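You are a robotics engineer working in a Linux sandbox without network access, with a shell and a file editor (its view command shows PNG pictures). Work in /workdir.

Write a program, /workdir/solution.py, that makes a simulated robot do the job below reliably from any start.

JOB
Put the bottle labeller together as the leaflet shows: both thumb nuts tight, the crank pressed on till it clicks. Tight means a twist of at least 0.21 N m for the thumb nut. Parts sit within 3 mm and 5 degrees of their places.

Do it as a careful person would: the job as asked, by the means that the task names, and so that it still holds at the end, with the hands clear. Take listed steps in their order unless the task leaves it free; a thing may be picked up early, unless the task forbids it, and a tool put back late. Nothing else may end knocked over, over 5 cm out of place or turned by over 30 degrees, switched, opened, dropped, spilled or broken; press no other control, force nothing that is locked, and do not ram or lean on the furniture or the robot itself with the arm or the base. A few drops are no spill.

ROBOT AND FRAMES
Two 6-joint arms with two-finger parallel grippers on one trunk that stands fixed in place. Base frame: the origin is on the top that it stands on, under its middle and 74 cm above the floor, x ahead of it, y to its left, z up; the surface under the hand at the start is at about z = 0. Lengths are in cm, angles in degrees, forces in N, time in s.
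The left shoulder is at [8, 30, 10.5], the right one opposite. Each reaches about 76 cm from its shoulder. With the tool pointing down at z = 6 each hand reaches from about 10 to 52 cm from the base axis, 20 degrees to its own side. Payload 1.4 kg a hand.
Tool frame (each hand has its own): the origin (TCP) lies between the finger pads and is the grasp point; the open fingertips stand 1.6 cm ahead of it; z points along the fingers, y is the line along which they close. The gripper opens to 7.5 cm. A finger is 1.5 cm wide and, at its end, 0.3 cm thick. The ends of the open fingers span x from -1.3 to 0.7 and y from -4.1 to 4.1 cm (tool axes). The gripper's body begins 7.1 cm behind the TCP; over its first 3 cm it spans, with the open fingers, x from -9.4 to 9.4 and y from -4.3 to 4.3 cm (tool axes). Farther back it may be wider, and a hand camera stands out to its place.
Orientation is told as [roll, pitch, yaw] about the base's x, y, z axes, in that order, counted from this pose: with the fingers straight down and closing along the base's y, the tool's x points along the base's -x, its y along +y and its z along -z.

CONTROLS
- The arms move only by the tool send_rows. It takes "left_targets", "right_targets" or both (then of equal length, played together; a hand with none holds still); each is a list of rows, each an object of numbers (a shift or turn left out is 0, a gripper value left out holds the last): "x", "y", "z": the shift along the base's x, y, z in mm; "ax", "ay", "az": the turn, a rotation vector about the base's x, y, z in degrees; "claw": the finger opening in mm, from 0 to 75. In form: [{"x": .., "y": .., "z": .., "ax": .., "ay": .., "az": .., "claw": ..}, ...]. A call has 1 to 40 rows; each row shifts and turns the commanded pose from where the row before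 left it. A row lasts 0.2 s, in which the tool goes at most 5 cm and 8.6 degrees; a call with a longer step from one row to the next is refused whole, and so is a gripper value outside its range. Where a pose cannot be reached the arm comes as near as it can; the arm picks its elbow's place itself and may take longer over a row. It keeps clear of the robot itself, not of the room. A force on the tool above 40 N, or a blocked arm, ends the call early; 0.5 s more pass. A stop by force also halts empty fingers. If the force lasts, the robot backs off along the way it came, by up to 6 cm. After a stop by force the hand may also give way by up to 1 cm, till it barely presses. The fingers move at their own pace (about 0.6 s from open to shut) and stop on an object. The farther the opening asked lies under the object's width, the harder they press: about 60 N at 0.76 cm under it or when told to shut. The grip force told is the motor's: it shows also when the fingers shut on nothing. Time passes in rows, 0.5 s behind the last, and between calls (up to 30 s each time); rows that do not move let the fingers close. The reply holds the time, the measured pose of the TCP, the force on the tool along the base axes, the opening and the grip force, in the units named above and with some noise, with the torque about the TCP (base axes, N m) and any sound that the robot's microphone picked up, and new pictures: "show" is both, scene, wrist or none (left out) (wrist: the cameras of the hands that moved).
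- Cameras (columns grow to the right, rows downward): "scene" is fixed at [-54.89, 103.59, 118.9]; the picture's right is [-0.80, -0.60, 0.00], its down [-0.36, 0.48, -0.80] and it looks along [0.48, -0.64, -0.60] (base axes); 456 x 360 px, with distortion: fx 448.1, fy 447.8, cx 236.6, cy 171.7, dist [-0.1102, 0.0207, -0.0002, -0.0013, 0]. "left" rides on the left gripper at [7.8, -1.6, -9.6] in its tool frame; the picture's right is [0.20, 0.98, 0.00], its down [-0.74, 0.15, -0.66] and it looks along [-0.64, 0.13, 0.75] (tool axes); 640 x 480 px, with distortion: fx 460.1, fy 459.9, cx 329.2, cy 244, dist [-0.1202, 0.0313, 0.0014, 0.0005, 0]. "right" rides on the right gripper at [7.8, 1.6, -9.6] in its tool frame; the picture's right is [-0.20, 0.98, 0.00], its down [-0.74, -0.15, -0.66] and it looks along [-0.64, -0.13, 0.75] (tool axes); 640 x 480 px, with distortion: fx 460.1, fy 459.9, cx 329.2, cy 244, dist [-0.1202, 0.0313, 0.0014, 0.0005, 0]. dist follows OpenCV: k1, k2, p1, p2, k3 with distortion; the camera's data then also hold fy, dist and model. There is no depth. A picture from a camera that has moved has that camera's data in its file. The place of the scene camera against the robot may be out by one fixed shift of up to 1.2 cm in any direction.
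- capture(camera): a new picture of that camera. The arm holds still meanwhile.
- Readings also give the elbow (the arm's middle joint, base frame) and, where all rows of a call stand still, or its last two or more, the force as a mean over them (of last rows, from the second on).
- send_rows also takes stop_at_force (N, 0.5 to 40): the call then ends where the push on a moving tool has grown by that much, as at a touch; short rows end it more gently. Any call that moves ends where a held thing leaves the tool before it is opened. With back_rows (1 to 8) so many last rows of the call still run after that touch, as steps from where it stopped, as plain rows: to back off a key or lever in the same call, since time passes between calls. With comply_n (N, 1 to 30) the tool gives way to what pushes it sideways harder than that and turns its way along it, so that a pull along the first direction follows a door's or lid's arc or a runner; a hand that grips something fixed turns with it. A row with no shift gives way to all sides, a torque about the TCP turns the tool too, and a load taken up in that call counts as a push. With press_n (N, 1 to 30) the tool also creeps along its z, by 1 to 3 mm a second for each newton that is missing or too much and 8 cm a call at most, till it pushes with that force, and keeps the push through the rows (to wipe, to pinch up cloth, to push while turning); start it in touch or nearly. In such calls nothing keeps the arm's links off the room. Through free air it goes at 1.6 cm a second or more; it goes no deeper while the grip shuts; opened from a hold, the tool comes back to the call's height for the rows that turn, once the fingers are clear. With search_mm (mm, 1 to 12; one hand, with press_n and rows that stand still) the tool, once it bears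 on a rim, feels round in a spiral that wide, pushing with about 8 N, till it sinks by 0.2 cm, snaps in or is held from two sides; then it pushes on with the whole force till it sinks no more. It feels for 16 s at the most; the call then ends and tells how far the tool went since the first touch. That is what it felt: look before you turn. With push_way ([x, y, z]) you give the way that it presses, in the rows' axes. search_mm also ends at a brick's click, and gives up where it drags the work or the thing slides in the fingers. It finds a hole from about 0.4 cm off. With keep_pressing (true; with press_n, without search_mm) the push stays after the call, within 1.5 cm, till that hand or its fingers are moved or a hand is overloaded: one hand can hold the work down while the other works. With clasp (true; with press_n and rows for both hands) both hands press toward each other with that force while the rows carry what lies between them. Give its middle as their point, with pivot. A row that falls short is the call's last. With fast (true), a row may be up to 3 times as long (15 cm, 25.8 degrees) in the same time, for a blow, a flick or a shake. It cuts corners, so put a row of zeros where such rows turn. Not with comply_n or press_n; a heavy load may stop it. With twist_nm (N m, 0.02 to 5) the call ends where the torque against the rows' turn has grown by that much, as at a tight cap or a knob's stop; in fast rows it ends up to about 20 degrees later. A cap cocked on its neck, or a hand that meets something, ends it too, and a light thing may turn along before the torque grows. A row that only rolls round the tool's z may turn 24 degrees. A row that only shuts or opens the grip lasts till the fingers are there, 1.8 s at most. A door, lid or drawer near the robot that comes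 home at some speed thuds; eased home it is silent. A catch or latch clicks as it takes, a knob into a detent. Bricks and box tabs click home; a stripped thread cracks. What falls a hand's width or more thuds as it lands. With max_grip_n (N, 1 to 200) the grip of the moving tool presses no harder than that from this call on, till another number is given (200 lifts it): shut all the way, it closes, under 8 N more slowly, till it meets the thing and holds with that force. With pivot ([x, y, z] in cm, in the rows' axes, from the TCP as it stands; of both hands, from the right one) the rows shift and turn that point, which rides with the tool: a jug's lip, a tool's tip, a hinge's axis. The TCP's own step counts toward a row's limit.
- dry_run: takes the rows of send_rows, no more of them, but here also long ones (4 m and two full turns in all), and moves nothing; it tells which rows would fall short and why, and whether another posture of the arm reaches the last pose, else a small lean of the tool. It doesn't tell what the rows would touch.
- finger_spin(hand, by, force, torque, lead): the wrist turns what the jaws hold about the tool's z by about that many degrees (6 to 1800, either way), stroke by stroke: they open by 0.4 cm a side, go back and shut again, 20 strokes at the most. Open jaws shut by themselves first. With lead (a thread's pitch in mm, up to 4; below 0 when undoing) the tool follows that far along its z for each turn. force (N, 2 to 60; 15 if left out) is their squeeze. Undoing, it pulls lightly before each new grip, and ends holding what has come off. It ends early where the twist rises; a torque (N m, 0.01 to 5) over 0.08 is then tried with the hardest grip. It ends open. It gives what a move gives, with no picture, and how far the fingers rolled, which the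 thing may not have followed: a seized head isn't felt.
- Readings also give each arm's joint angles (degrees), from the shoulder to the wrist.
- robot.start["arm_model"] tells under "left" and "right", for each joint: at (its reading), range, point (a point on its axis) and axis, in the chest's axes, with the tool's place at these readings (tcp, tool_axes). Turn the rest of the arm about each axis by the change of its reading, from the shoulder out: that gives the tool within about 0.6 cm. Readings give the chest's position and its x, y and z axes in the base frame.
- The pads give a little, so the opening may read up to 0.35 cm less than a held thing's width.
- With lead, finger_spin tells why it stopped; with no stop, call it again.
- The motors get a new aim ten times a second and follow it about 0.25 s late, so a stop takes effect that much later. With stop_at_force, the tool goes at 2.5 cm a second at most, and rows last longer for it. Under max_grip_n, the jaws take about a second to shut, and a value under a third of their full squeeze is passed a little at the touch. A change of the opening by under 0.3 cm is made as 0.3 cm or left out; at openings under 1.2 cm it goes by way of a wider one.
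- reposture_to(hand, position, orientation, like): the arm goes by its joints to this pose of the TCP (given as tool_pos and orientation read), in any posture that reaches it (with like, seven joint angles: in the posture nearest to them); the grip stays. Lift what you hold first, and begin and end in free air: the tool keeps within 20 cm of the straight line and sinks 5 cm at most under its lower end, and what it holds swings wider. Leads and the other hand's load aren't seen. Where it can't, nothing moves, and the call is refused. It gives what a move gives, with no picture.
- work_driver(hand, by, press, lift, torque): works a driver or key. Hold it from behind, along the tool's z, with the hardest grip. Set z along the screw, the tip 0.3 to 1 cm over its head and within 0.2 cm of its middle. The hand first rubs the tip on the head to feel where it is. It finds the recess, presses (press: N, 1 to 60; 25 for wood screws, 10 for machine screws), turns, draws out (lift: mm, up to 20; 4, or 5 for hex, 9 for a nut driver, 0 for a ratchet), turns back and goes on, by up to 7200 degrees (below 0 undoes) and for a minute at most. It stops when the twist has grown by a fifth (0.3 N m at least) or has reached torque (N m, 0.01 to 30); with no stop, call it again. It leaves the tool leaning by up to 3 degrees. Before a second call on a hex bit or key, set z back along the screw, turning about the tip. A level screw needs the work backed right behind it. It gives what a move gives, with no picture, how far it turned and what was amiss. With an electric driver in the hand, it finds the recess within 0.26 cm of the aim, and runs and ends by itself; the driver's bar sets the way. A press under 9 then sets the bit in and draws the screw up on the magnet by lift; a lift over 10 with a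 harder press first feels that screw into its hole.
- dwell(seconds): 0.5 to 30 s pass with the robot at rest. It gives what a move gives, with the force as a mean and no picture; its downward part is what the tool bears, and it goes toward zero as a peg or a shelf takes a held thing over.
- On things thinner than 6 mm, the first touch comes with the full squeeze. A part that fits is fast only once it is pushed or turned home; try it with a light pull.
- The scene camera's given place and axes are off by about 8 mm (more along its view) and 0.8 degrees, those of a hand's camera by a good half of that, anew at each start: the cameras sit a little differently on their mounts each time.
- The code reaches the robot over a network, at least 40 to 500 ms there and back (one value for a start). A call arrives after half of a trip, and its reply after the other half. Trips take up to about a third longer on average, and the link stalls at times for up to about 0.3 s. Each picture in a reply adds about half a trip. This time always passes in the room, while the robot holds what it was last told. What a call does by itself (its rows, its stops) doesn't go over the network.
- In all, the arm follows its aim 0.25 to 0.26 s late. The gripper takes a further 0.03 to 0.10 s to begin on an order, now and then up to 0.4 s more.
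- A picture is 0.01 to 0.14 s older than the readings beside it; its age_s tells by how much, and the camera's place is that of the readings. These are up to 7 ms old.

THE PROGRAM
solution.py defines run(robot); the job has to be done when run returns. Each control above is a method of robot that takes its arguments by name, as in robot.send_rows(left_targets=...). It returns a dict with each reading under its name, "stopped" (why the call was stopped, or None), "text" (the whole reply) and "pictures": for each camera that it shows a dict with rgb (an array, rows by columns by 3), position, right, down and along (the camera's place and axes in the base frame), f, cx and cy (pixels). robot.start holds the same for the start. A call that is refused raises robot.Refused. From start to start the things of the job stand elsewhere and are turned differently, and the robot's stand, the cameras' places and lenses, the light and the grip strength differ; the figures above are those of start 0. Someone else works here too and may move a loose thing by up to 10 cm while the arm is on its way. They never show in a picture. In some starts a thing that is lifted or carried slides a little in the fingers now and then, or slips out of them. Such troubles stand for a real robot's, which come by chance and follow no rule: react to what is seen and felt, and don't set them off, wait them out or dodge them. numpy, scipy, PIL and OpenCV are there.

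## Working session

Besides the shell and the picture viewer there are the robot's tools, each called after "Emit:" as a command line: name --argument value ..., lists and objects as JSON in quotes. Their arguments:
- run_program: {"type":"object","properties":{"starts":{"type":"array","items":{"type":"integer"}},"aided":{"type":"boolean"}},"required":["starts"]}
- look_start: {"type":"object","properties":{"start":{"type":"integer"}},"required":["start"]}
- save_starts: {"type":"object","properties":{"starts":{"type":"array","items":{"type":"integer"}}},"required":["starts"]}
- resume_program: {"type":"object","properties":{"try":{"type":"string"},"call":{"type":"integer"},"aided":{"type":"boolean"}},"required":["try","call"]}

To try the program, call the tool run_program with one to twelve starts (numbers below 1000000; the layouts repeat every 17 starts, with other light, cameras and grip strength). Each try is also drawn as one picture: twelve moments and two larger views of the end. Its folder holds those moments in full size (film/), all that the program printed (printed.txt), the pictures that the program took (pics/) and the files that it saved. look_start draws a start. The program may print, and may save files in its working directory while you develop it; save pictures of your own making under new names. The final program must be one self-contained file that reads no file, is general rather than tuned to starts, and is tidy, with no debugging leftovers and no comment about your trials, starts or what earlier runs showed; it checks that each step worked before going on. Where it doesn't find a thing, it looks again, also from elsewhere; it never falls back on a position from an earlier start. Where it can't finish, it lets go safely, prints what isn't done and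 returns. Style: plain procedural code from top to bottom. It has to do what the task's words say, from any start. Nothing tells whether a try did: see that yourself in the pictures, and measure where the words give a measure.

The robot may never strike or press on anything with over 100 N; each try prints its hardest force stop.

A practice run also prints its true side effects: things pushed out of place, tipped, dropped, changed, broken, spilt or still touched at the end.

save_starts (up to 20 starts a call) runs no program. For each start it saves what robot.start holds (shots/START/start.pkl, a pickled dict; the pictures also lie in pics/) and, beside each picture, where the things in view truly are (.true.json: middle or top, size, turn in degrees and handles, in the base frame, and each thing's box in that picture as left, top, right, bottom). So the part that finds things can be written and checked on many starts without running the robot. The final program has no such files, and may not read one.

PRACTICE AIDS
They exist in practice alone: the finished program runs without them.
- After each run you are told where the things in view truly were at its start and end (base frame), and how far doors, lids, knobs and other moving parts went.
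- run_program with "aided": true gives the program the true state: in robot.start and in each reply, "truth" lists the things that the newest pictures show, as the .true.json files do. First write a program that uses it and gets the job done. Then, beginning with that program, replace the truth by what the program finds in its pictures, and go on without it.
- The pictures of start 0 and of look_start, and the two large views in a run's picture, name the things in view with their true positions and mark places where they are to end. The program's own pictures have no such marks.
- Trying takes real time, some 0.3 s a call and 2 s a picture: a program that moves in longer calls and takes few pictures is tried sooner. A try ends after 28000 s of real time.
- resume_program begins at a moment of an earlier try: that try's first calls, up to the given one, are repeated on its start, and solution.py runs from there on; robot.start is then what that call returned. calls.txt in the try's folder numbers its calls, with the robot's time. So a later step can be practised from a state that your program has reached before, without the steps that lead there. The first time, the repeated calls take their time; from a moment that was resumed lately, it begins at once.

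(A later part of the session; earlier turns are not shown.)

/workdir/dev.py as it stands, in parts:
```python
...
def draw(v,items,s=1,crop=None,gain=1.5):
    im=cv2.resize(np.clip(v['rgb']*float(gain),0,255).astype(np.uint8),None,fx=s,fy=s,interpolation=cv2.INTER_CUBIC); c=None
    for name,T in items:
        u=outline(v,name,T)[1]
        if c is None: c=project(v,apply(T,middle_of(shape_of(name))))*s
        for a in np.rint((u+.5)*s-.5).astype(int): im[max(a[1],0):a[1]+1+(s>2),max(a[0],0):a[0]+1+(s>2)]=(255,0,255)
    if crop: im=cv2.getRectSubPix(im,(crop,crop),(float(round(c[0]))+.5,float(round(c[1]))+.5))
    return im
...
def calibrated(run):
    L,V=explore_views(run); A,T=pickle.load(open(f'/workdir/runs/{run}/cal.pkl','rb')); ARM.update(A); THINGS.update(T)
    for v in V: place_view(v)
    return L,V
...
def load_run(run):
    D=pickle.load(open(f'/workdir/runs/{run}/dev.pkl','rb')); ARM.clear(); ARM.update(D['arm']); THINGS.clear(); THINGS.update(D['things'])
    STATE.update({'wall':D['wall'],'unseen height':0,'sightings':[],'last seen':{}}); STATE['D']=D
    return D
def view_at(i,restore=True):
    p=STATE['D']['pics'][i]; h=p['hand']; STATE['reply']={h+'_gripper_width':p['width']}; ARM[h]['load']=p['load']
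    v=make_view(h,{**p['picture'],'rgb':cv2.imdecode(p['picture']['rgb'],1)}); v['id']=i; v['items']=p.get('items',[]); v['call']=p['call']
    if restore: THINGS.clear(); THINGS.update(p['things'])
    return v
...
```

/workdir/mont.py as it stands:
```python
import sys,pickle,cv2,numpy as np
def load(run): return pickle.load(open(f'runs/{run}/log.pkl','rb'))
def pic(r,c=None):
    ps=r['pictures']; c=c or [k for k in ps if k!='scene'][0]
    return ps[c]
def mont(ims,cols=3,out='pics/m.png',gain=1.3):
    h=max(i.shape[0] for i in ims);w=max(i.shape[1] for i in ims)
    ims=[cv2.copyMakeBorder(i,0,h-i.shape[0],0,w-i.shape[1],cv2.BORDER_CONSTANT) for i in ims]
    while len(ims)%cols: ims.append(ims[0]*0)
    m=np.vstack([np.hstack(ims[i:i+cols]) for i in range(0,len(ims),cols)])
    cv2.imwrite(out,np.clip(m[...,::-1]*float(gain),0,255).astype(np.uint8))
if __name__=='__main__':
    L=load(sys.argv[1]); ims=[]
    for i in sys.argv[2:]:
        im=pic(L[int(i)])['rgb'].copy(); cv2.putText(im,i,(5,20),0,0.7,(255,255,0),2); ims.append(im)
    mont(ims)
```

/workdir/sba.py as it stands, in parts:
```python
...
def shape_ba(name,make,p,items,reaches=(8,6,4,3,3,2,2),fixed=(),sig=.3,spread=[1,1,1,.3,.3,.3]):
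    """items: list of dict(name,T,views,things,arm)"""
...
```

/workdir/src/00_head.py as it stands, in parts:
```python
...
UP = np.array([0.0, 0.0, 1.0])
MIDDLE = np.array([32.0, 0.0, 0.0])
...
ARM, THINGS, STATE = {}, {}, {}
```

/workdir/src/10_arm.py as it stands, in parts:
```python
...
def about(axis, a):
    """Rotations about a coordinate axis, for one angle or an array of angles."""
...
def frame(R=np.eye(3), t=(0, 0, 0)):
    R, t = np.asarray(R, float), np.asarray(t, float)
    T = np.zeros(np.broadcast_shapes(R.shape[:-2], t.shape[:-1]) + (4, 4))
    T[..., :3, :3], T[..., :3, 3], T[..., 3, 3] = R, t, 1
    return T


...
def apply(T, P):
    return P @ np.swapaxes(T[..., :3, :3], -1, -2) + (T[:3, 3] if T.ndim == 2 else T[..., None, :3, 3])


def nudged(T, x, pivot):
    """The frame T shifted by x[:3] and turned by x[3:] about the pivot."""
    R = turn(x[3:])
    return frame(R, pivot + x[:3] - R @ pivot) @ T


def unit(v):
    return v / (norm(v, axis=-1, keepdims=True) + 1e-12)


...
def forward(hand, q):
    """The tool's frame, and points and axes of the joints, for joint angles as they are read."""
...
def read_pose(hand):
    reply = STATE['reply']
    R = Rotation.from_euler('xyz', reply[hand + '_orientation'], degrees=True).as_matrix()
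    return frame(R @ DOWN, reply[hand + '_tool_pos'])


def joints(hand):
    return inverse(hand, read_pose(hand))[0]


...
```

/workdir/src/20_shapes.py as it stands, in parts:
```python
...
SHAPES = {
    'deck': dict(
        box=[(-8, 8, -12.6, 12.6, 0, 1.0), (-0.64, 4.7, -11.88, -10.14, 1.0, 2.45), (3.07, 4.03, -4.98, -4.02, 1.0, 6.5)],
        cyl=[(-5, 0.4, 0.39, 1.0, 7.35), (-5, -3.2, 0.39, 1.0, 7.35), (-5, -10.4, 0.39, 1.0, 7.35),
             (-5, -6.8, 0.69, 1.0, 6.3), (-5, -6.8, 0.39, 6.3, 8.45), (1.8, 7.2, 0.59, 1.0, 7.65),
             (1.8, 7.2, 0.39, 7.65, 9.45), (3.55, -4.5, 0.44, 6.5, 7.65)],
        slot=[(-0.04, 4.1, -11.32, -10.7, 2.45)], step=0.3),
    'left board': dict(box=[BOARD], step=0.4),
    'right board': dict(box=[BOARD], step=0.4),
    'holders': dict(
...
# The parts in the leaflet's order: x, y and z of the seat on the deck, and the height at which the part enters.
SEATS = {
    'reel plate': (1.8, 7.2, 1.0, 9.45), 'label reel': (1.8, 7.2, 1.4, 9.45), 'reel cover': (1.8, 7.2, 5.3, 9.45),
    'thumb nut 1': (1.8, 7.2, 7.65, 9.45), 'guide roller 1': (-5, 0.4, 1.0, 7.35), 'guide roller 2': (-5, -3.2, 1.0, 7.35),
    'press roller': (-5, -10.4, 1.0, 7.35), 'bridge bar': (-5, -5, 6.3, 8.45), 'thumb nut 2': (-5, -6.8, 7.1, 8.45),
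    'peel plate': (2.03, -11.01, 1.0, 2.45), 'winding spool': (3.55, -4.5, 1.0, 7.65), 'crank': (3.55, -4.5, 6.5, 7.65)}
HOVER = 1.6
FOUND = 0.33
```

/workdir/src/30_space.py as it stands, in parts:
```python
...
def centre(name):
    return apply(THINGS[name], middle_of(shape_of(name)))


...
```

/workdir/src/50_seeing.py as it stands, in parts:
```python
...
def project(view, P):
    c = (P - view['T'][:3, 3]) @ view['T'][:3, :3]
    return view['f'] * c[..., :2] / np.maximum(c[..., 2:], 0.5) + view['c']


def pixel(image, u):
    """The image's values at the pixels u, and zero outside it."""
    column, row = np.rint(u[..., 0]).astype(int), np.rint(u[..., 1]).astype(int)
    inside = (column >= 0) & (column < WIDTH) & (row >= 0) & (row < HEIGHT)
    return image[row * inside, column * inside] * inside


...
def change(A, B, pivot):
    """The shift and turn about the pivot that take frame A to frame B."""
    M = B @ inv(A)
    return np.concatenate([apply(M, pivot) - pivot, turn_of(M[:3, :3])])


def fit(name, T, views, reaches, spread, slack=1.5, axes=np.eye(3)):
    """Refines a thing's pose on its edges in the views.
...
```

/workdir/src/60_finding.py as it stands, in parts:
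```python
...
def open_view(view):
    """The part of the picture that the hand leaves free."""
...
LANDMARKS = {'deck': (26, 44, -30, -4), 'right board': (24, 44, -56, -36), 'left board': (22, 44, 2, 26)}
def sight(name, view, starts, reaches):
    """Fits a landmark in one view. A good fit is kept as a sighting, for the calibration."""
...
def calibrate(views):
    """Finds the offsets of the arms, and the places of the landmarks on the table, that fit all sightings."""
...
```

View /workdir/pics/m.png

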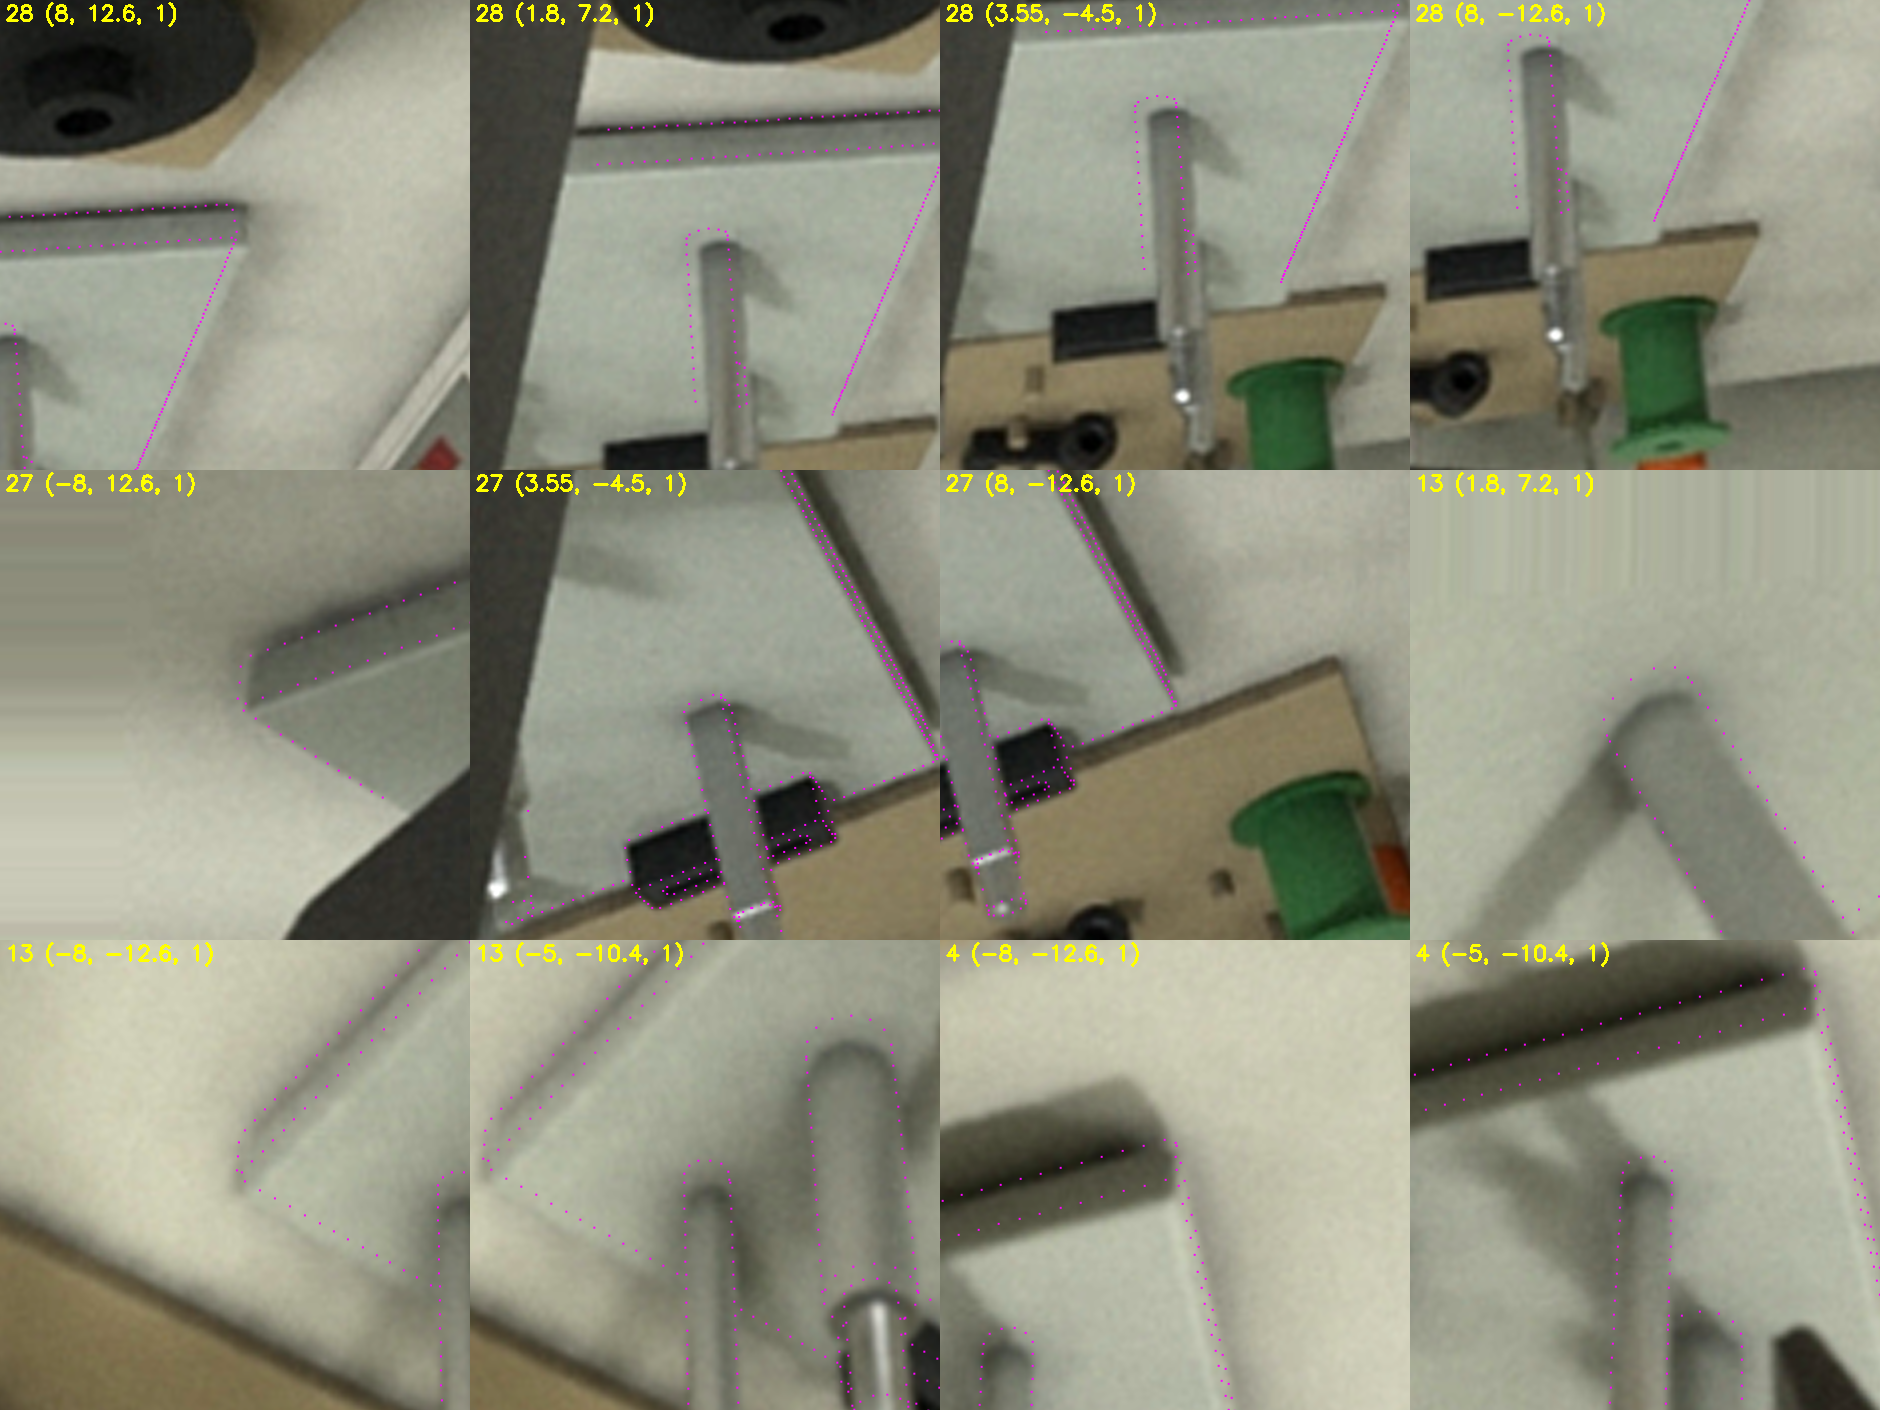

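```bash
cd /workdir && cat > t19.py <<'E'
from sba import *
def make(p): return dict(
  box=[(-8,8,-12.6,12.6,0,p.h),(p.sx-p.sa,p.sx+p.sa,p.sy-p.sb,p.sy+p.sb,p.h,p.st),(p.qx-p.qa,p.qx+p.qa,p.qy-p.qa,p.qy+p.qa,p.h,p.qh)],
  cyl=[(p.px,p.y1,p.pr,p.h,p.pt),(p.px,p.y2,p.pr,p.h,p.pt),(p.px,p.y4,p.pr,p.h,p.pt),(p.px,p.y3,p.or_,p.h,p.oh),(p.px,p.y3,p.tr,p.oh,p.ot),
       (p.nx,p.ny,p.nr,p.h,p.nh),(p.nx,p.ny,p.tr,p.nh,p.nt),(p.qx,p.qy,p.qr,p.qh,p.qt)],
  slot=[(p.sx-p.oa,p.sx+p.oa,p.sy-p.ob,p.sy+p.ob,p.st)])
p=dict(h=1.6,sx=2.03,sa=2.67,sy=-11.01,sb=.87,st=2.8,qx=3.55,qy=-4.5,qa=.48,qh=6.9,px=-5,y1=.4,y2=-3.2,y3=-6.8,y4=-10.4,pr=.39,pt=7.6,or_=.69,oh=6.6,tr=.39,ot=8.7,nx=1.8,ny=7.2,nr=.59,nh=7.9,nt=9.5,qr=.44,qt=8.0,oa=2.07,ob=.31)
SHAPES['deck']=dict(make(type('o',(),p)),step=.3)
items=[]
def add(v):
    T,s,c,_=fit('deck',THINGS['deck'],[v],(14,9,6,4,3),[.5,.5,.5,.02,.02,.02],.01)
    if c>350 and s>.45: items.append(dict(name='deck',T=T,things=dict(THINGS),arm={h:dict(a) for h,a in ARM.items()},views=[v]))
for run in ('008_start14','008_start16','008_start9'):
    L,V=calibrated(run); THINGS.update(pickle.load(open(f'runs/{run}/things.pkl','rb')))
    for v in V:
        if v['tag']!='gripper': add(v)
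load_run('009_start14')
for i in range(2,44): add(view_at(i,False) if i<38 else view_at(i)) if not [THINGS.pop(n,0) for n in SEATS] is None else 0
print(len(items))
p=shape_ba('deck',make,p,items,reaches=(6,5,4,3,3,2,2,2),sig=.1,spread=[.5,.5,.5,.02,.02,.02])
p=shape_ba('deck',make,p,items,reaches=(2,2,2),sig=.1,spread=[.5,.5,.5,.02,.02,.02])
ims=[]
for pt in [(1.8,7.2,8.5),(-5,-6.8,7.5),(3.55,-4.5,7),(2,-11,2.5),(-5,.4,7),(-5,-10.4,2)]:
    def m(it):
        v=it['views'][0]; P=apply(it['T'],np.array(pt)); r=v['T'][:3,3]-P; ARM.update(it['arm'])
        return norm(r)*(.5+unit(r)[2])/(1e-3+pixel(open_view(v),project(v,P+np.vstack([np.eye(3),-np.eye(3)]))).all())+1e4*(r@v['T'][:3,2]>0)
    for it in sorted(items,key=m)[:2]:
        v=it['views'][0]; ARM.update(it['arm']); THINGS.clear(); u=project(v,apply(it['T'],np.array(pt)))*5
        ims.append(cv2.getRectSubPix(draw(v,[('deck',it['T'])],5),(470,470),(float(u[0]),float(u[1]))))
mont(ims,4,gain=1)
E
time python t19.py
```

```text
right mount 0.92 [-0.09  0.32  0.13  0.    0.    0.  ]
left mount 0.64 [-0.1   0.17  0.04 -0.    0.   -0.  ]
right mount 0.87 [-0.44  0.05  0.61 -0.   -0.    0.  ]
left mount 0.85 [-0.42  0.31  0.38 -0.    0.    0.  ]
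right mount 0.96 [ 0.57 -0.05 -0.14  0.01  0.    0.  ]
left mount 0.95 [-0.15 -0.31  0.53  0.    0.   -0.  ]
50
deck score 0.67 last step 0.008 {'h': 1.51, 'sx': 2.05, 'sa': 2.68, 'sy': -11.06, 'sb': 0.86, 'st': 2.89, 'qx': 3.56, 'qy': -4.54, 'qa': 0.47, 'qh': 6.86, 'px': -4.99, 'y1': 0.4, 'y2': -3.22, 'y3': -6.85, 'y4': -10.46, 'pr': 0.39, 'pt': 7.76, 'or_': 0.69, 'oh': 6.74, 'tr': 0.38, 'ot': 8.8, 'nx': 1.84, 'ny': 7.21, 'nr': 0.58, 'nh': 7.82, 'nt': 9.43, 'qr': 0.45, 'qt': 8.05, 'oa': 2.05, 'ob': 0.3} z [-0.36 -0.35 -0.38 -0.28 -0.39 -0.21 -0.13 -0.47]
deck score 0.67 last step 0.008 {'h': 1.5, 'sx': 2.05, 'sa': 2.68, 'sy': -11.06, 'sb': 0.86, 'st': 2.89, 'qx': 3.56, 'qy': -4.54, 'qa': 0.47, 'qh': 6.85, 'px': -4.99, 'y1': 0.39, 'y2': -3.22, 'y3': -6.85, 'y4': -10.46, 'pr': 0.39, 'pt': 7.79, 'or_': 0.69, 'oh': 6.75, 'tr': 0.38, 'ot': 8.82, 'nx': 1.84, 'ny': 7.21, 'nr': 0.58, 'nh': 7.82, 'nt': 9.43, 'qr': 0.45, 'qt': 8.05, 'oa': 2.05, 'ob': 0.3} z [-0.36 -0.35 -0.39 -0.26 -0.39 -0.21 -0.13 -0.48]
real	0m43.119s
user	0m52.539s
sys	0m1.960s
```

View /workdir/pics/m.png

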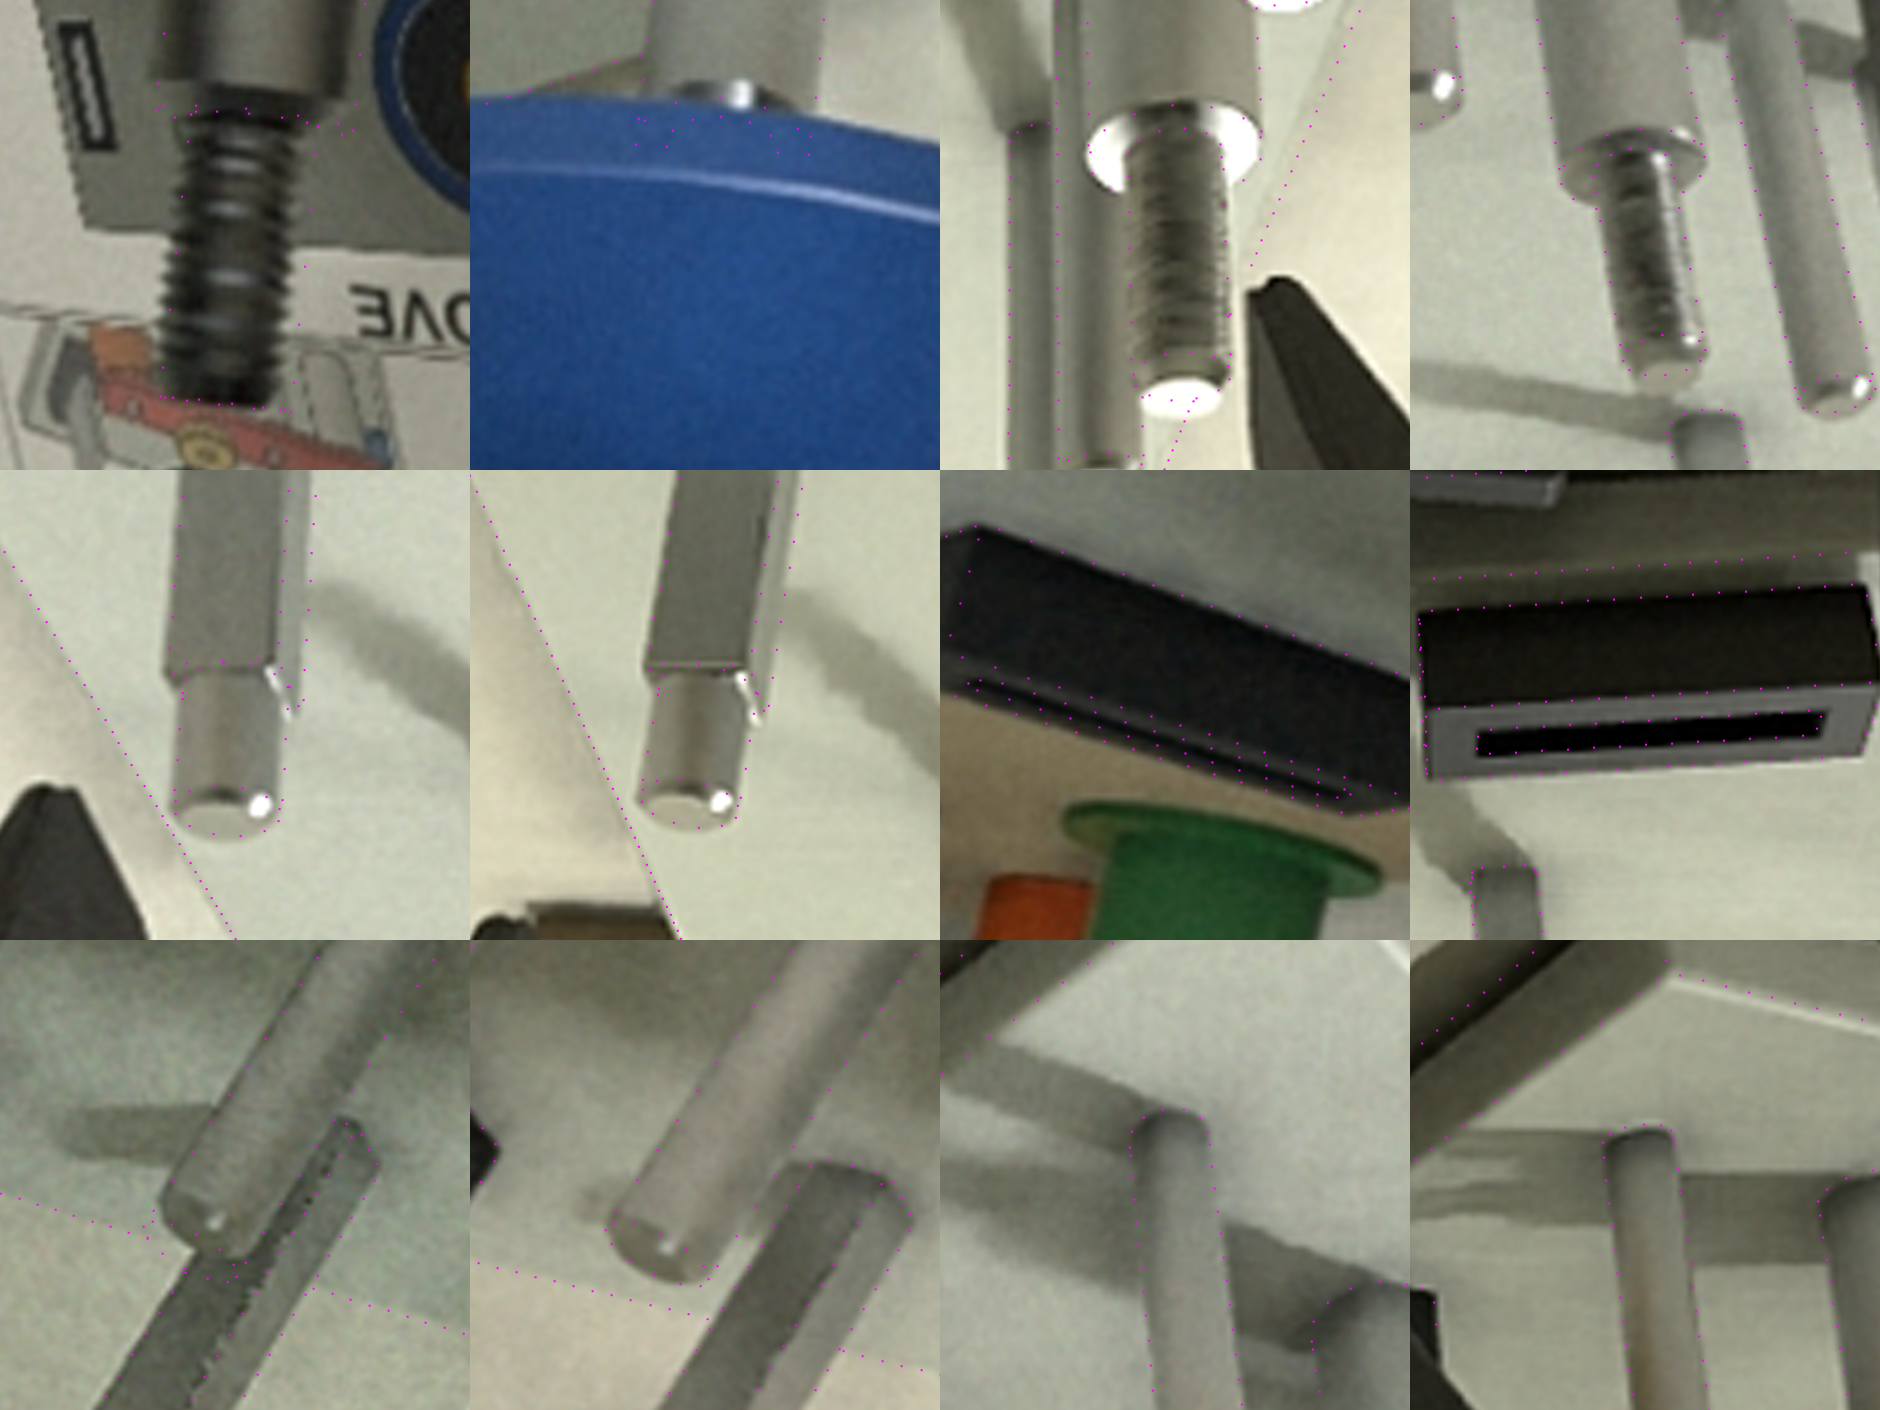

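```bash
cd /workdir && python - <<'E'
s=open('src/20_shapes.py').read()
a=s.index("    'deck': dict("); b=s.index("    'left board'")
s=s[:a]+'''    'deck': dict(
        box=[(-7.97, 7.97, -12.55, 12.55, 0.08, 1.6), (-0.63, 4.71, -11.88, -10.16, 1.6, 2.98),
             (3.08, 4.02, -4.99, -4.05, 1.6, 6.93)],
        cyl=[(-4.97, y, 0.39, 1.6, 7.87) for y in (0.39, -3.21, -10.42)]
        + [(-4.97, -6.82, 0.69, 1.6, 6.82), (-4.97, -6.82, 0.38, 6.82, 8.89), (1.83, 7.18, 0.58, 1.6, 7.85),
           (1.83, 7.18, 0.38, 7.85, 9.5), (3.55, -4.52, 0.45, 6.93, 8.12)],
        slot=[(0, 4.08, -11.32, -10.72, 2.98)], step=0.3),
'''+s[b:]
a=s.index("SEATS = {"); b=s.index("HOVER")
s=s[:a]+'''SEATS = {
    'reel plate': (1.83, 7.18, 1.6, 9.5), 'label reel': (1.83, 7.18, 2.0, 9.5), 'reel cover': (1.83, 7.18, 5.9, 9.5),
    'thumb nut 1': (1.83, 7.18, 8.1, 9.5), 'guide roller 1': (-4.97, 0.39, 1.6, 7.9),
    'guide roller 2': (-4.97, -3.21, 1.6, 7.9), 'press roller': (-4.97, -10.42, 1.6, 7.9),
    'bridge bar': (-4.97, -5.015, 6.8, 8.9), 'thumb nut 2': (-4.97, -6.82, 7.6, 8.9),
    'peel plate': (2.04, -11.02, 1.6, 3.0), 'winding spool': (3.55, -4.52, 1.6, 8.15), 'crank': (3.55, -4.52, 7.0, 8.15)}
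'''+s[b:]
open('src/20_shapes.py','w').write(s)
E
cat > t20.py <<'E'
from dev import *
import sys
D=load_run(sys.argv[1]); L=D['log']
# friction study: aim (after call) vs measured joints
for h in ('left','right'):
    rows=[]; prev=None
    for a,b in zip(L[:-1],L[1:]):
        if a['control']=='send_rows' and h+'_targets' in a['args'] and not a['reply']['stopped'] and 'press_n' not in a['args']:
            STATE['reply']=a['reply']; q=joints(h); aim=b['aim'][h]
            if prev is not None: rows.append((a['n'],len(a['args'][h+'_targets']),aim,q,aim-prev[0],q-prev[1]))
            prev=(aim,q)
        elif a['control']=='finger_spin' or 'press_n' in a['args'] or a['reply'].get('stopped'):
            if h=='right': break
    print(h,len(rows))
    for r in rows[:400]:
        if (h=='left' and 86<r[0]<122) or (h=='right' and 244<r[0]<280): print(r[0],r[1],'daim',np.degrees(r[4]),'dq',np.degrees(r[5]),'lag',np.degrees(r[2]-r[3]))
E
python t20.py 009_start14
```

```text
left 266
87 2 daim [0. 0. 0. 0. 0. 0.] dq [ 0.12  0.35 -0.02  0.06  0.13 -0.04] lag [-0.01  0.06  0.64 -0.52 -0.14  0.28]
88 16 daim [  2.3   -3.59   8.8  -15.57  14.48  59.43] dq [  1.85  -2.62   8.54 -15.33  13.65  59.22] lag [ 0.44 -0.91  0.91 -0.76  0.7   0.49]
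89 1 daim [ 0.33 -0.38  1.33 -1.48  0.51  0.36] dq [ 0.31 -0.53  1.59 -1.54  0.53  0.51] lag [ 0.46 -0.76  0.65 -0.7   0.67  0.34]
90 1 daim [ 0.09  0.22  0.68 -1.1   0.12 -0.01] dq [ 0.36 -0.05  0.47 -1.02  0.39 -0.01] lag [ 0.2  -0.48  0.87 -0.78  0.41  0.35]
92 2 daim [-0.05  0.6   1.14 -1.62 -0.14  0.13] dq [-0.05  0.01  1.12 -1.62 -0.11  0.32] lag [ 0.2   0.1   0.88 -0.78  0.37  0.15]
93 2 daim [-0.02  0.89  0.9  -1.34 -0.07 -0.1 ] dq [-0.01  0.69  1.15 -1.54  0.12 -0.01] lag [ 0.19  0.31  0.63 -0.57  0.17  0.06]
94 2 daim [-0.01  0.7   0.55 -1.   -0.16 -0.09] dq [-0.08  0.86  0.41 -0.94 -0.04 -0.06] lag [ 0.27  0.15  0.78 -0.63  0.05  0.03]
95 2 daim [ 0.06  0.43  0.84 -1.24 -0.13 -0.04] dq [ 0.17  0.26  0.91 -1.15  0.03  0.07] lag [ 0.15  0.31  0.71 -0.72 -0.11 -0.08]
96 1 daim [-0.09  0.39  0.39 -0.77 -0.16 -0.11] dq [-0.19  0.32  0.48 -0.98 -0.48 -0.4 ] lag [ 0.25  0.38  0.61 -0.51  0.22  0.2 ]
97 1 daim [ 0.05  0.14  0.06 -0.07  0.18  0.17] dq [ 0.03  0.35  0.04 -0.12  0.06  0.02] lag [ 0.27  0.17  0.63 -0.45  0.34  0.36]
98 5 daim [0. 0. 0. 0. 0. 0.] dq [ 0.08 -0.    0.43 -0.45  0.17  0.07] lag [0.19 0.17 0.19 0.   0.17 0.29]
99 4 daim [ 0.03 -1.67 -2.8   4.48  0.02  0.03] dq [ 0.03 -0.67 -1.94  4.15  0.05  0.09] lag [ 0.19 -0.84 -0.66  0.34  0.13  0.22]
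100 22 daim [-41.6   13.9  -39.04  19.81 -21.06 -32.57] dq [-41.12  12.82 -40.01  20.79 -20.63 -32.02] lag [-0.3   0.25  0.31 -0.65 -0.29 -0.33]
101 2 daim [-0.25  0.01  1.76 -1.84 -0.23 -0.26] dq [-0.11  0.09  1.54 -1.53 -0.05 -0.1 ] lag [-0.44  0.17  0.53 -0.96 -0.48 -0.5 ]
102 1 daim [-0.16 -0.06  0.64 -0.71 -0.19 -0.19] dq [-0.42 -0.    0.47 -0.77 -0.35 -0.68] lag [-0.18  0.12  0.69 -0.9  -0.32  0.  ]
104 1 daim [ 0.07  0.66 -1.68  1.98 -0.16  0.36] dq [ 0.04  0.57 -0.55  1.31 -0.15  0.13] lag [-0.14  0.21 -0.44 -0.23 -0.33  0.23]
105 1 daim [ 0.03  0.36 -1.24  0.91 -0.06  0.26] dq [ 0.    0.52 -1.41  0.69  0.03  0.27] lag [-0.11  0.04 -0.26 -0.01 -0.42  0.22]
106 1 daim [ 0.02 -0.13  0.6  -0.3  -0.09  0.06] dq [-0.02  0.01  0.    0.01 -0.21 -0.02] lag [-0.06 -0.09  0.33 -0.32 -0.31  0.3 ]
108 1 daim [ 0.07 -0.15  0.67 -0.36  0.09  0.13] dq [ 0.03 -0.09  0.77 -0.28 -0.05  0.01] lag [-0.03 -0.15  0.24 -0.41 -0.17  0.42]
109 1 daim [ 0.04 -0.04  0.05 -0.13  0.12  0.12] dq [-0.02  0.    0.04 -0.04 -0.01 -0.02] lag [ 0.02 -0.19  0.24 -0.49 -0.03  0.56]
110 1 daim [ 0.05 -0.05  0.17 -0.25  0.13  0.13] dq [-0.04  0.02 -0.03  0.02 -0.02  0.32] lag [ 0.11 -0.25  0.45 -0.77  0.12  0.38]
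111 1 daim [ 0.07 -0.06  0.34 -0.4   0.14 -0.09] dq [ 0.07  0.02 -0.   -0.02  0.08 -0.03] lag [ 0.12 -0.34  0.79 -1.15  0.17  0.31]
112 1 daim [ 0.02 -0.08  0.46 -0.5   0.08 -0.07] dq [ 0.07  0.08 -0.14 -0.05  0.03  0.07] lag [ 0.07 -0.5   1.39 -1.6   0.23  0.17]
113 1 daim [-0.03 -0.16  0.64 -0.53  0.06 -0.13] dq [ 0.06 -0.19  2.01 -1.65  0.25 -0.13] lag [-0.03 -0.48  0.02 -0.48  0.04  0.18]
114 2 daim [-0.07  0.03 -1.4   1.19 -0.11 -0.03] dq [-0.08  0.04 -0.88  0.85 -0.04  0.1 ] lag [-0.01 -0.49 -0.5  -0.13 -0.03  0.05]
115 1 daim [-0.01 -0.01 -0.52  0.35 -0.08 -0.09] dq [-0.05 -0.01 -1.2   0.8   0.09  0.07] lag [ 0.03 -0.5   0.19 -0.58 -0.2  -0.11]
116 2 daim [-0.01 -0.05  0.87 -0.82 -0.   -0.  ] dq [ 0.08 -0.01  0.48 -0.46 -0.06 -0.1 ] lag [-0.06 -0.53  0.58 -0.94 -0.15 -0.01]
117 2 daim [-0.01 -0.04  0.85 -0.81 -0.   -0.  ] dq [ 0.03  0.    0.76 -0.86  0.01  0.03] lag [-0.1  -0.57  0.67 -0.89 -0.16 -0.05]
118 2 daim [-0.01 -0.02  0.83 -0.81 -0.   -0.  ] dq [-0.04  0.02  0.99 -0.82 -0.   -0.04] lag [-0.07 -0.62  0.51 -0.89 -0.16 -0.01]
119 2 daim [-0.   -0.01  0.77 -0.76 -0.   -0.  ] dq [-0.01 -0.07  0.75 -0.78 -0.02 -0.01] lag [-0.06 -0.56  0.53 -0.87 -0.15 -0.01]
120 2 daim [-0.01  0.01  1.35 -1.36 -0.01 -0.01] dq [-0.08 -0.03  1.56 -1.54  0.01  0.02] lag [ 0.01 -0.52  0.32 -0.69 -0.16 -0.03]
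121 2 daim [-0.01  0.04  1.3  -1.34 -0.01 -0.01] dq [ 0.01 -0.06  1.33 -1.37 -0.    0.02] lag [-0.01 -0.42  0.29 -0.67 -0.17 -0.06]
right 55
246 2 daim [0. 0. 0. 0. 0. 0.] dq [ 0.14 -0.11  0.21 -0.09 -0.03 -0.05] lag [ 0.35 -0.19 -0.09 -0.12  0.19  0.3 ]
247 34 daim [ 73.56  52.93 -17.03 -29.42   0.14   5.47] dq [ 73.6   51.63 -15.93 -29.74   0.05   5.67] lag [ 0.31  1.11 -1.19  0.2   0.27  0.1 ]
248 2 daim [ 0.24  0.96  0.19 -1.06  0.2   0.1 ] dq [ 0.35  0.87  0.02 -0.96  0.37  0.13] lag [ 0.21  1.2  -1.03  0.1   0.09  0.07]
249 2 daim [-0.02  0.3   0.76 -0.92 -0.07 -0.01] dq [ 0.02  0.44  0.16 -0.6   0.01  0.02] lag [ 0.17  1.06 -0.43 -0.23  0.01  0.04]
251 2 daim [ 0.07  0.27  0.89 -1.03 -0.04  0.07] dq [ 0.01  0.16  0.77 -1.14 -0.08 -0.  ] lag [ 0.23  1.17 -0.3  -0.11  0.05  0.11]
252 2 daim [ 0.06  0.23  1.09 -1.03  0.01  0.07] dq [ 0.02  0.49  0.85 -0.84  0.06  0.04] lag [ 0.28  0.9  -0.07 -0.31  0.01  0.14]
253 1 daim [ 0.05  0.01  1.13 -1.21 -0.02  0.05] dq [ 0.03  0.07  0.83 -1.01 -0.08  0.02] lag [ 0.3   0.84  0.23 -0.51  0.06  0.17]
254 2 daim [ 0.04  0.13  1.37 -1.5   0.03  0.03] dq [ 0.02  0.2   1.3  -1.39  0.1   0.03] lag [ 0.32  0.77  0.3  -0.62 -0.01  0.17]
255 1 daim [ 0.02  0.03  0.6  -0.7  -0.04  0.02] dq [ 0.03  0.06  0.79 -0.75  0.    0.04] lag [ 0.3   0.73  0.11 -0.56 -0.05  0.15]
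256 1 daim [-0.01 -0.02  0.   -0.12 -0.04 -0.01] dq [ 0.07 -0.    0.15 -0.36 -0.09 -0.04] lag [ 0.23  0.71 -0.04 -0.33  0.    0.18]
257 5 daim [0. 0. 0. 0. 0. 0.] dq [ 0.01  0.03  0.04 -0.09 -0.05  0.1 ] lag [ 0.22  0.68 -0.09 -0.25  0.05  0.07]
258 5 daim [-0.02 -0.8  -4.43  5.23 -0.01 -0.02] dq [-0.02 -0.06 -3.69  4.66 -0.04 -0.07] lag [ 0.22 -0.05 -0.82  0.31  0.08  0.12]
259 15 daim [-15.3  -27.52  19.31   8.01   0.67   1.07] dq [-15.02 -28.24  18.68   8.39   0.82   1.18] lag [-0.06  0.67 -0.18 -0.07 -0.06  0.01]
260 2 daim [-0.04  0.47  0.78 -0.96 -0.04  0.01] dq [-0.02  0.41  0.65 -0.66 -0.   -0.09] lag [-0.07  0.73 -0.05 -0.37 -0.11  0.11]
261 1 daim [-0.02  0.18  0.42 -0.59 -0.04  0.08] dq [ 0.    0.01  0.58 -0.59  0.    0.  ] lag [-0.09  0.91 -0.21 -0.37 -0.15  0.18]
263 1 daim [-0.37  1.34 -1.31  0.62 -0.25 -0.2 ] dq [-0.35  1.78 -0.57  0.28 -0.2   0.04] lag [-0.12  0.47 -0.96 -0.03 -0.21 -0.05]
264 1 daim [-0.1   0.07 -0.97  0.5  -0.11 -0.2 ] dq [-0.02  0.25 -1.56  0.61  0.02  0.04] lag [-0.21  0.29 -0.37 -0.13 -0.33 -0.29]
265 1 daim [-0.09 -0.23  1.16 -0.82 -0.12 -0.22] dq [-0.05 -0.01  0.67 -0.66 -0.02 -0.04] lag [-0.25  0.07  0.11 -0.3  -0.43 -0.47]
267 1 daim [-0.09 -0.15  0.65 -0.42 -0.09 -0.22] dq [-0.18 -0.07  0.69 -0.3  -0.12 -0.6 ] lag [-0.16 -0.01  0.08 -0.41 -0.4  -0.08]
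268 1 daim [ 0.06 -0.06  0.16 -0.23  0.    0.23] dq [-0.04 -0.02 -0.01 -0.   -0.27  0.06] lag [-0.05 -0.05  0.25 -0.63 -0.13  0.09]
269 1 daim [ 0.08 -0.06  0.34 -0.4   0.19  0.17] dq [ 0.08  0.01  0.37 -0.48  0.13  0.25] lag [-0.06 -0.12  0.23 -0.55 -0.06  0.01]
270 1 daim [ 0.02 -0.08  0.13 -0.09  0.1  -0.01] dq [-0.06  0.05  0.22 -0.06 -0.05 -0.05] lag [ 0.02 -0.25  0.14 -0.57  0.08  0.05]
271 1 daim [ 0.06 -0.1  -0.02 -0.06  0.13  0.03] dq [0. 0. 0. 0. 0. 0.] lag [ 0.08 -0.35  0.11 -0.63  0.21  0.08]
272 1 daim [ 0.06 -0.1   0.02 -0.11  0.13  0.03] dq [ 0.09 -0.14  0.42 -0.56  0.13 -0.02] lag [ 0.05 -0.3  -0.28 -0.18  0.22  0.13]
273 2 daim [ 0.   -0.01  0.8  -0.8   0.    0.  ] dq [-0.    0.04  0.43 -0.57  0.01 -0.01] lag [ 0.06 -0.34  0.09 -0.4   0.21  0.14]
274 2 daim [ 0.    0.    0.79 -0.79  0.    0.  ] dq [ 0.01  0.    0.86 -0.76 -0.01  0.01] lag [ 0.06 -0.34  0.02 -0.44  0.22  0.13]
275 1 daim [ 0.    0.01  0.6  -0.61  0.    0.  ] dq [-0.   -0.01  0.7  -0.68 -0.   -0.  ] lag [ 0.06 -0.32 -0.08 -0.36  0.22  0.14]
276 2 daim [ 0.01  0.05  1.31 -1.36  0.    0.  ] dq [-0.03  0.    1.36 -1.36 -0.01 -0.03] lag [ 0.1  -0.28 -0.13 -0.35  0.24  0.17]
277 3 daim [ 0.01  0.08  1.27 -1.35  0.    0.  ] dq [ 0.05 -0.02  1.05 -1.03  0.02  0.04] lag [ 0.05 -0.18  0.09 -0.68  0.22  0.13]
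278 2 daim [ 0.01  0.11  1.24 -1.35  0.    0.  ] dq [-0.08 -0.08  1.32 -1.15 -0.2   0.03] lag [ 0.13  0.02  0.02 -0.87  0.42  0.11]
279 2 daim [ 0.01  0.14  1.21 -1.34  0.    0.  ] dq [ 0.01  0.17  0.88 -1.04  0.    0.01] lag [ 0.13 -0.01  0.35 -1.17  0.42  0.11]
```

```bash
cd /workdir && cat > t21.py <<'E'
from dev import *
import sys,time
D=load_run(sys.argv[1]); L=D['log']; last=int(sys.argv[2])
# lags in Cartesian terms after each long travel (right hand)
out=[]
for a,b in zip(L[:-1],L[1:]):
    h='right'
    if a['control']=='finger_spin' or 'press_n' in a['args'] or a['reply'].get('stopped'):
        if out: print(len(out),np.mean(out,0)*[10,10,10,57,57,57])
        out=[]; print('--',a['n'],a['control'],a['reply'].get('stopped'))
    elif a['control']=='send_rows' and len(a['args'].get(h+'_targets',[]))>8:
        STATE['reply']=a['reply']; T=read_pose(h); out.append(change(T,forward(h,b['aim'][h])[0],T[:3,3]))
print(len(out),np.mean(out,0)*[10,10,10,57,57,57])
# direction of last motion for each joint at each call
sign={h:np.zeros(6) for h in ARM}; prev={}; S={}
for a,b in zip(L[:-1],L[1:]):
    if a['control']!='capture':
        STATE['reply']=a['reply']
        for h in ARM:
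            q=joints(h); sign[h]=(b['aim'][h]-q)
    S[a['n']]={h:sign[h].copy() for h in ARM}
land={n:THINGS[n] for n in LANDMARKS}; V=[]
for i in range(2,last):
    v=view_at(i); THINGS.update(land); v['lag']=S[v['call']][v['hand']]; v['things']=dict(THINGS); V.append(v)
for reaches in((14,9,6,4,3,2),(6,4,3,2,2)):
    for v in V:
        land={n:THINGS[n] for n in LANDMARKS}; THINGS.clear(); THINGS.update(v['things']); THINGS.update(land)
        for name in LANDMARKS: sight(name,v,[THINGS[name]],reaches)
    calibrate(V); print(len(STATE['sightings']))
for s in STATE['sightings']:
    for k in('image','rgb','inside'): s['view'].pop(k,None)
pickle.dump((STATE['sightings'],ARM,THINGS),open(f'runs/{sys.argv[1]}/sight.pkl','wb'))
E
time python t21.py 009_start14 166
cat > t22.py <<'E'
from dev import *
import sys
def tp(h,q,lag,x,mode):
    T,pts,ax=forward(h,q); dq=x[:6]+0*q
    com=apply(T,np.array([[-2,0,-12.]]))[...,0,:]
    if 'g' in mode:
        tau=(np.cross(com[:,None]-pts,-UP)*ax).sum(-1)/30
        dq=dq+x[18:24]*tau
    if 'b' in mode: dq=dq+x[24:30]*np.tanh(lag/.003)
    if 'l' in mode: dq=dq+x[30:36]*lag*100
    if 's' in mode: dq=dq+x[36:42]*(q-q.mean(0))
    T=forward(h,q+dq)[0]
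    if 'k' in mode:
        T=T.copy(); T[:,:3,3]+=x[42]*unit(pts[:,2]-pts[:,1])+x[43]*unit(pts[:,3]-pts[:,2])+x[44]*unit(pts[:,4]-pts[:,3])+x[45]*ax[:,1]
    return nudged(np.eye(4),x[6:12],MIDDLE)@T@nudged(np.eye(4),x[12:18],np.zeros(3))
SS,A,TH=pickle.load(open(f'runs/{sys.argv[1]}/sight.pkl','rb')); ARM.update(A); THINGS.update(TH)
for h in ARM:
  own=[s for s in SS if s['view']['hand']==h]; q=np.array([s['view']['q'] for s in own]); lag=np.array([s['view']['lag'] for s in own])
  names=sorted({s['name'] for s in own}-{'deck'})
  for mode in ('','g','b','l','s','k','gb','gs','gbsk'):
    sp=np.r_[np.repeat([.03,.03,.5,.02,.3,.01],3),[.03]*6,[.005]*6,[.005]*6,[.03]*6,[.3]*4,np.tile([1,1,.03],len(names))]
    def f(x,raw=False):
        C=tp(h,q,lag,x,mode)@ARM[h]['mount']; out=[]; P={'deck':THINGS['deck']}
        for n,y in zip(names,x[46:].reshape(-1,3)): P[n]=THINGS[n]@frame(about(2,y[2]),(y[0],y[1],0))
        for s,c in zip(own,C):
            e=change(P[s['name']],c@s['seen'],centre(s['name'])); m=s['weight']@e
            out.append(norm(m) if raw else m/(1+m@m/25)**.35)
        return np.array(out) if raw else np.r_[x/sp,np.concatenate(out)]
    x=least_squares(f,np.r_[ARM[h]['fix'],np.zeros(len(sp)-18)],x_scale=sp,max_nfev=8).x; r=f(x,True)
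    print(h,len(own),mode.ljust(5),'median %.2f p80 %.2f'%(np.median(r),np.percentile(r,80)),*[(k,np.degrees(x[a:a+6])) for k,a in zip('gbls',(18,24,30,36)) if k in mode],x[42:46] if 'k' in mode else '')
E
time python t22.py 009_start14
```

```text
18 [13.17  8.44 -0.37 -3.33 -0.78  8.93]
-- 283 send_rows None
6 [ 0.24  4.51 14.77  5.11  1.21 28.18]
-- 407 finger_spin None
-- 409 finger_spin None
-- 411 finger_spin None
-- 413 finger_spin None
-- 415 finger_spin the twist at the wrist rose to the torque asked for
32 [ 19.65 -17.07  -2.09  -1.01  -0.98   9.45]
-- 561 send_rows None
56 [ 7.57 10.19  9.93  2.59  0.04 -9.93]
237
244
right 112       median 1.64 p80 2.25 
right 112 g     median 1.54 p80 2.02 ('g', array([-0.  ,  0.31, -1.01,  2.35,  2.15, -0.4 ])) 
right 112 b     median 1.60 p80 2.33 ('b', array([-0.07, -0.04, -0.03, -0.03, -0.03, -0.03])) 
right 112 l     median 1.61 p80 2.25 ('l', array([-0.01, -0.02, -0.02, -0.01, -0.  , -0.  ])) 
right 112 s     median 1.56 p80 2.09 ('s', array([-0.08,  0.14,  0.04, -0.63, -0.33, -0.01])) 
right 112 k     median 1.56 p80 2.23 [ 0.02 -0.08 -0.31  0.  ]
right 112 gb    median 1.43 p80 2.05 ('g', array([ 0.  ,  0.32, -0.96,  2.35,  2.14, -0.36])) ('b', array([-0.07, -0.05, -0.01, -0.01, -0.03, -0.02])) 
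right 112 gs    median 1.55 p80 2.05 ('g', array([ 0.  , -0.11, -0.72,  1.7 ,  1.42,  0.15])) ('s', array([-0.08,  0.27, -0.  , -0.36, -0.14, -0.  ])) 
right 112 gbsk  median 1.46 p80 2.11 ('g', array([-0.  ,  0.16, -0.93,  1.47,  1.09,  0.16])) ('b', array([-0.06, -0.04, -0.01, -0.01, -0.02, -0.01])) ('s', array([-0.08, -0.03, -0.12, -0.25, -0.23, -0.  ])) [ 0.05  0.04 -0.19 -0.01]
left 132       median 2.05 p80 2.70 
left 132 g     median 1.88 p80 2.66 ('g', array([ 0.  ,  0.4 , -0.29,  1.4 ,  1.36,  0.01])) 
left 132 b     median 1.87 p80 2.79 ('b', array([-0.12,  0.03, -0.03, -0.05, -0.07, -0.01])) 
left 132 l     median 1.85 p80 2.79 ('l', array([-0.18, -0.  , -0.04, -0.05, -0.11, -0.09])) 
left 132 s     median 1.85 p80 2.61 ('s', array([-0.21,  0.09, -0.14, -0.51, -0.48, -0.03])) 
left 132 k     median 2.04 p80 2.64 [-0.08 -0.02 -0.12  0.07]
left 132 gb    median 1.76 p80 2.66 ('g', array([ 0.  ,  0.33, -0.24,  1.37,  1.12,  0.19])) ('b', array([-0.09,  0.  , -0.02, -0.02, -0.07, -0.01])) 
left 132 gs    median 1.73 p80 2.59 ('g', array([ 0.  , -0.17,  0.44,  0.51, -0.63,  0.89])) ('s', array([-0.22,  0.33, -0.04, -0.3 , -0.66, -0.03])) 
left 132 gbsk  median 1.66 p80 2.60 ('g', array([ 0.  , -0.14,  0.75, -0.02, -0.46,  0.58])) ('b', array([-0.08,  0.01, -0.02, -0.01, -0.04, -0.01])) ('s', array([-0.2 ,  0.33, -0.15, -0.24, -0.65, -0.03])) [ 0.04  0.28 -0.2   0.08]
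real	0m29.349s
user	0m30.065s
sys	0m1.236s

real	0m57.744s
user	1m6.999s
sys	0m0.092s
```

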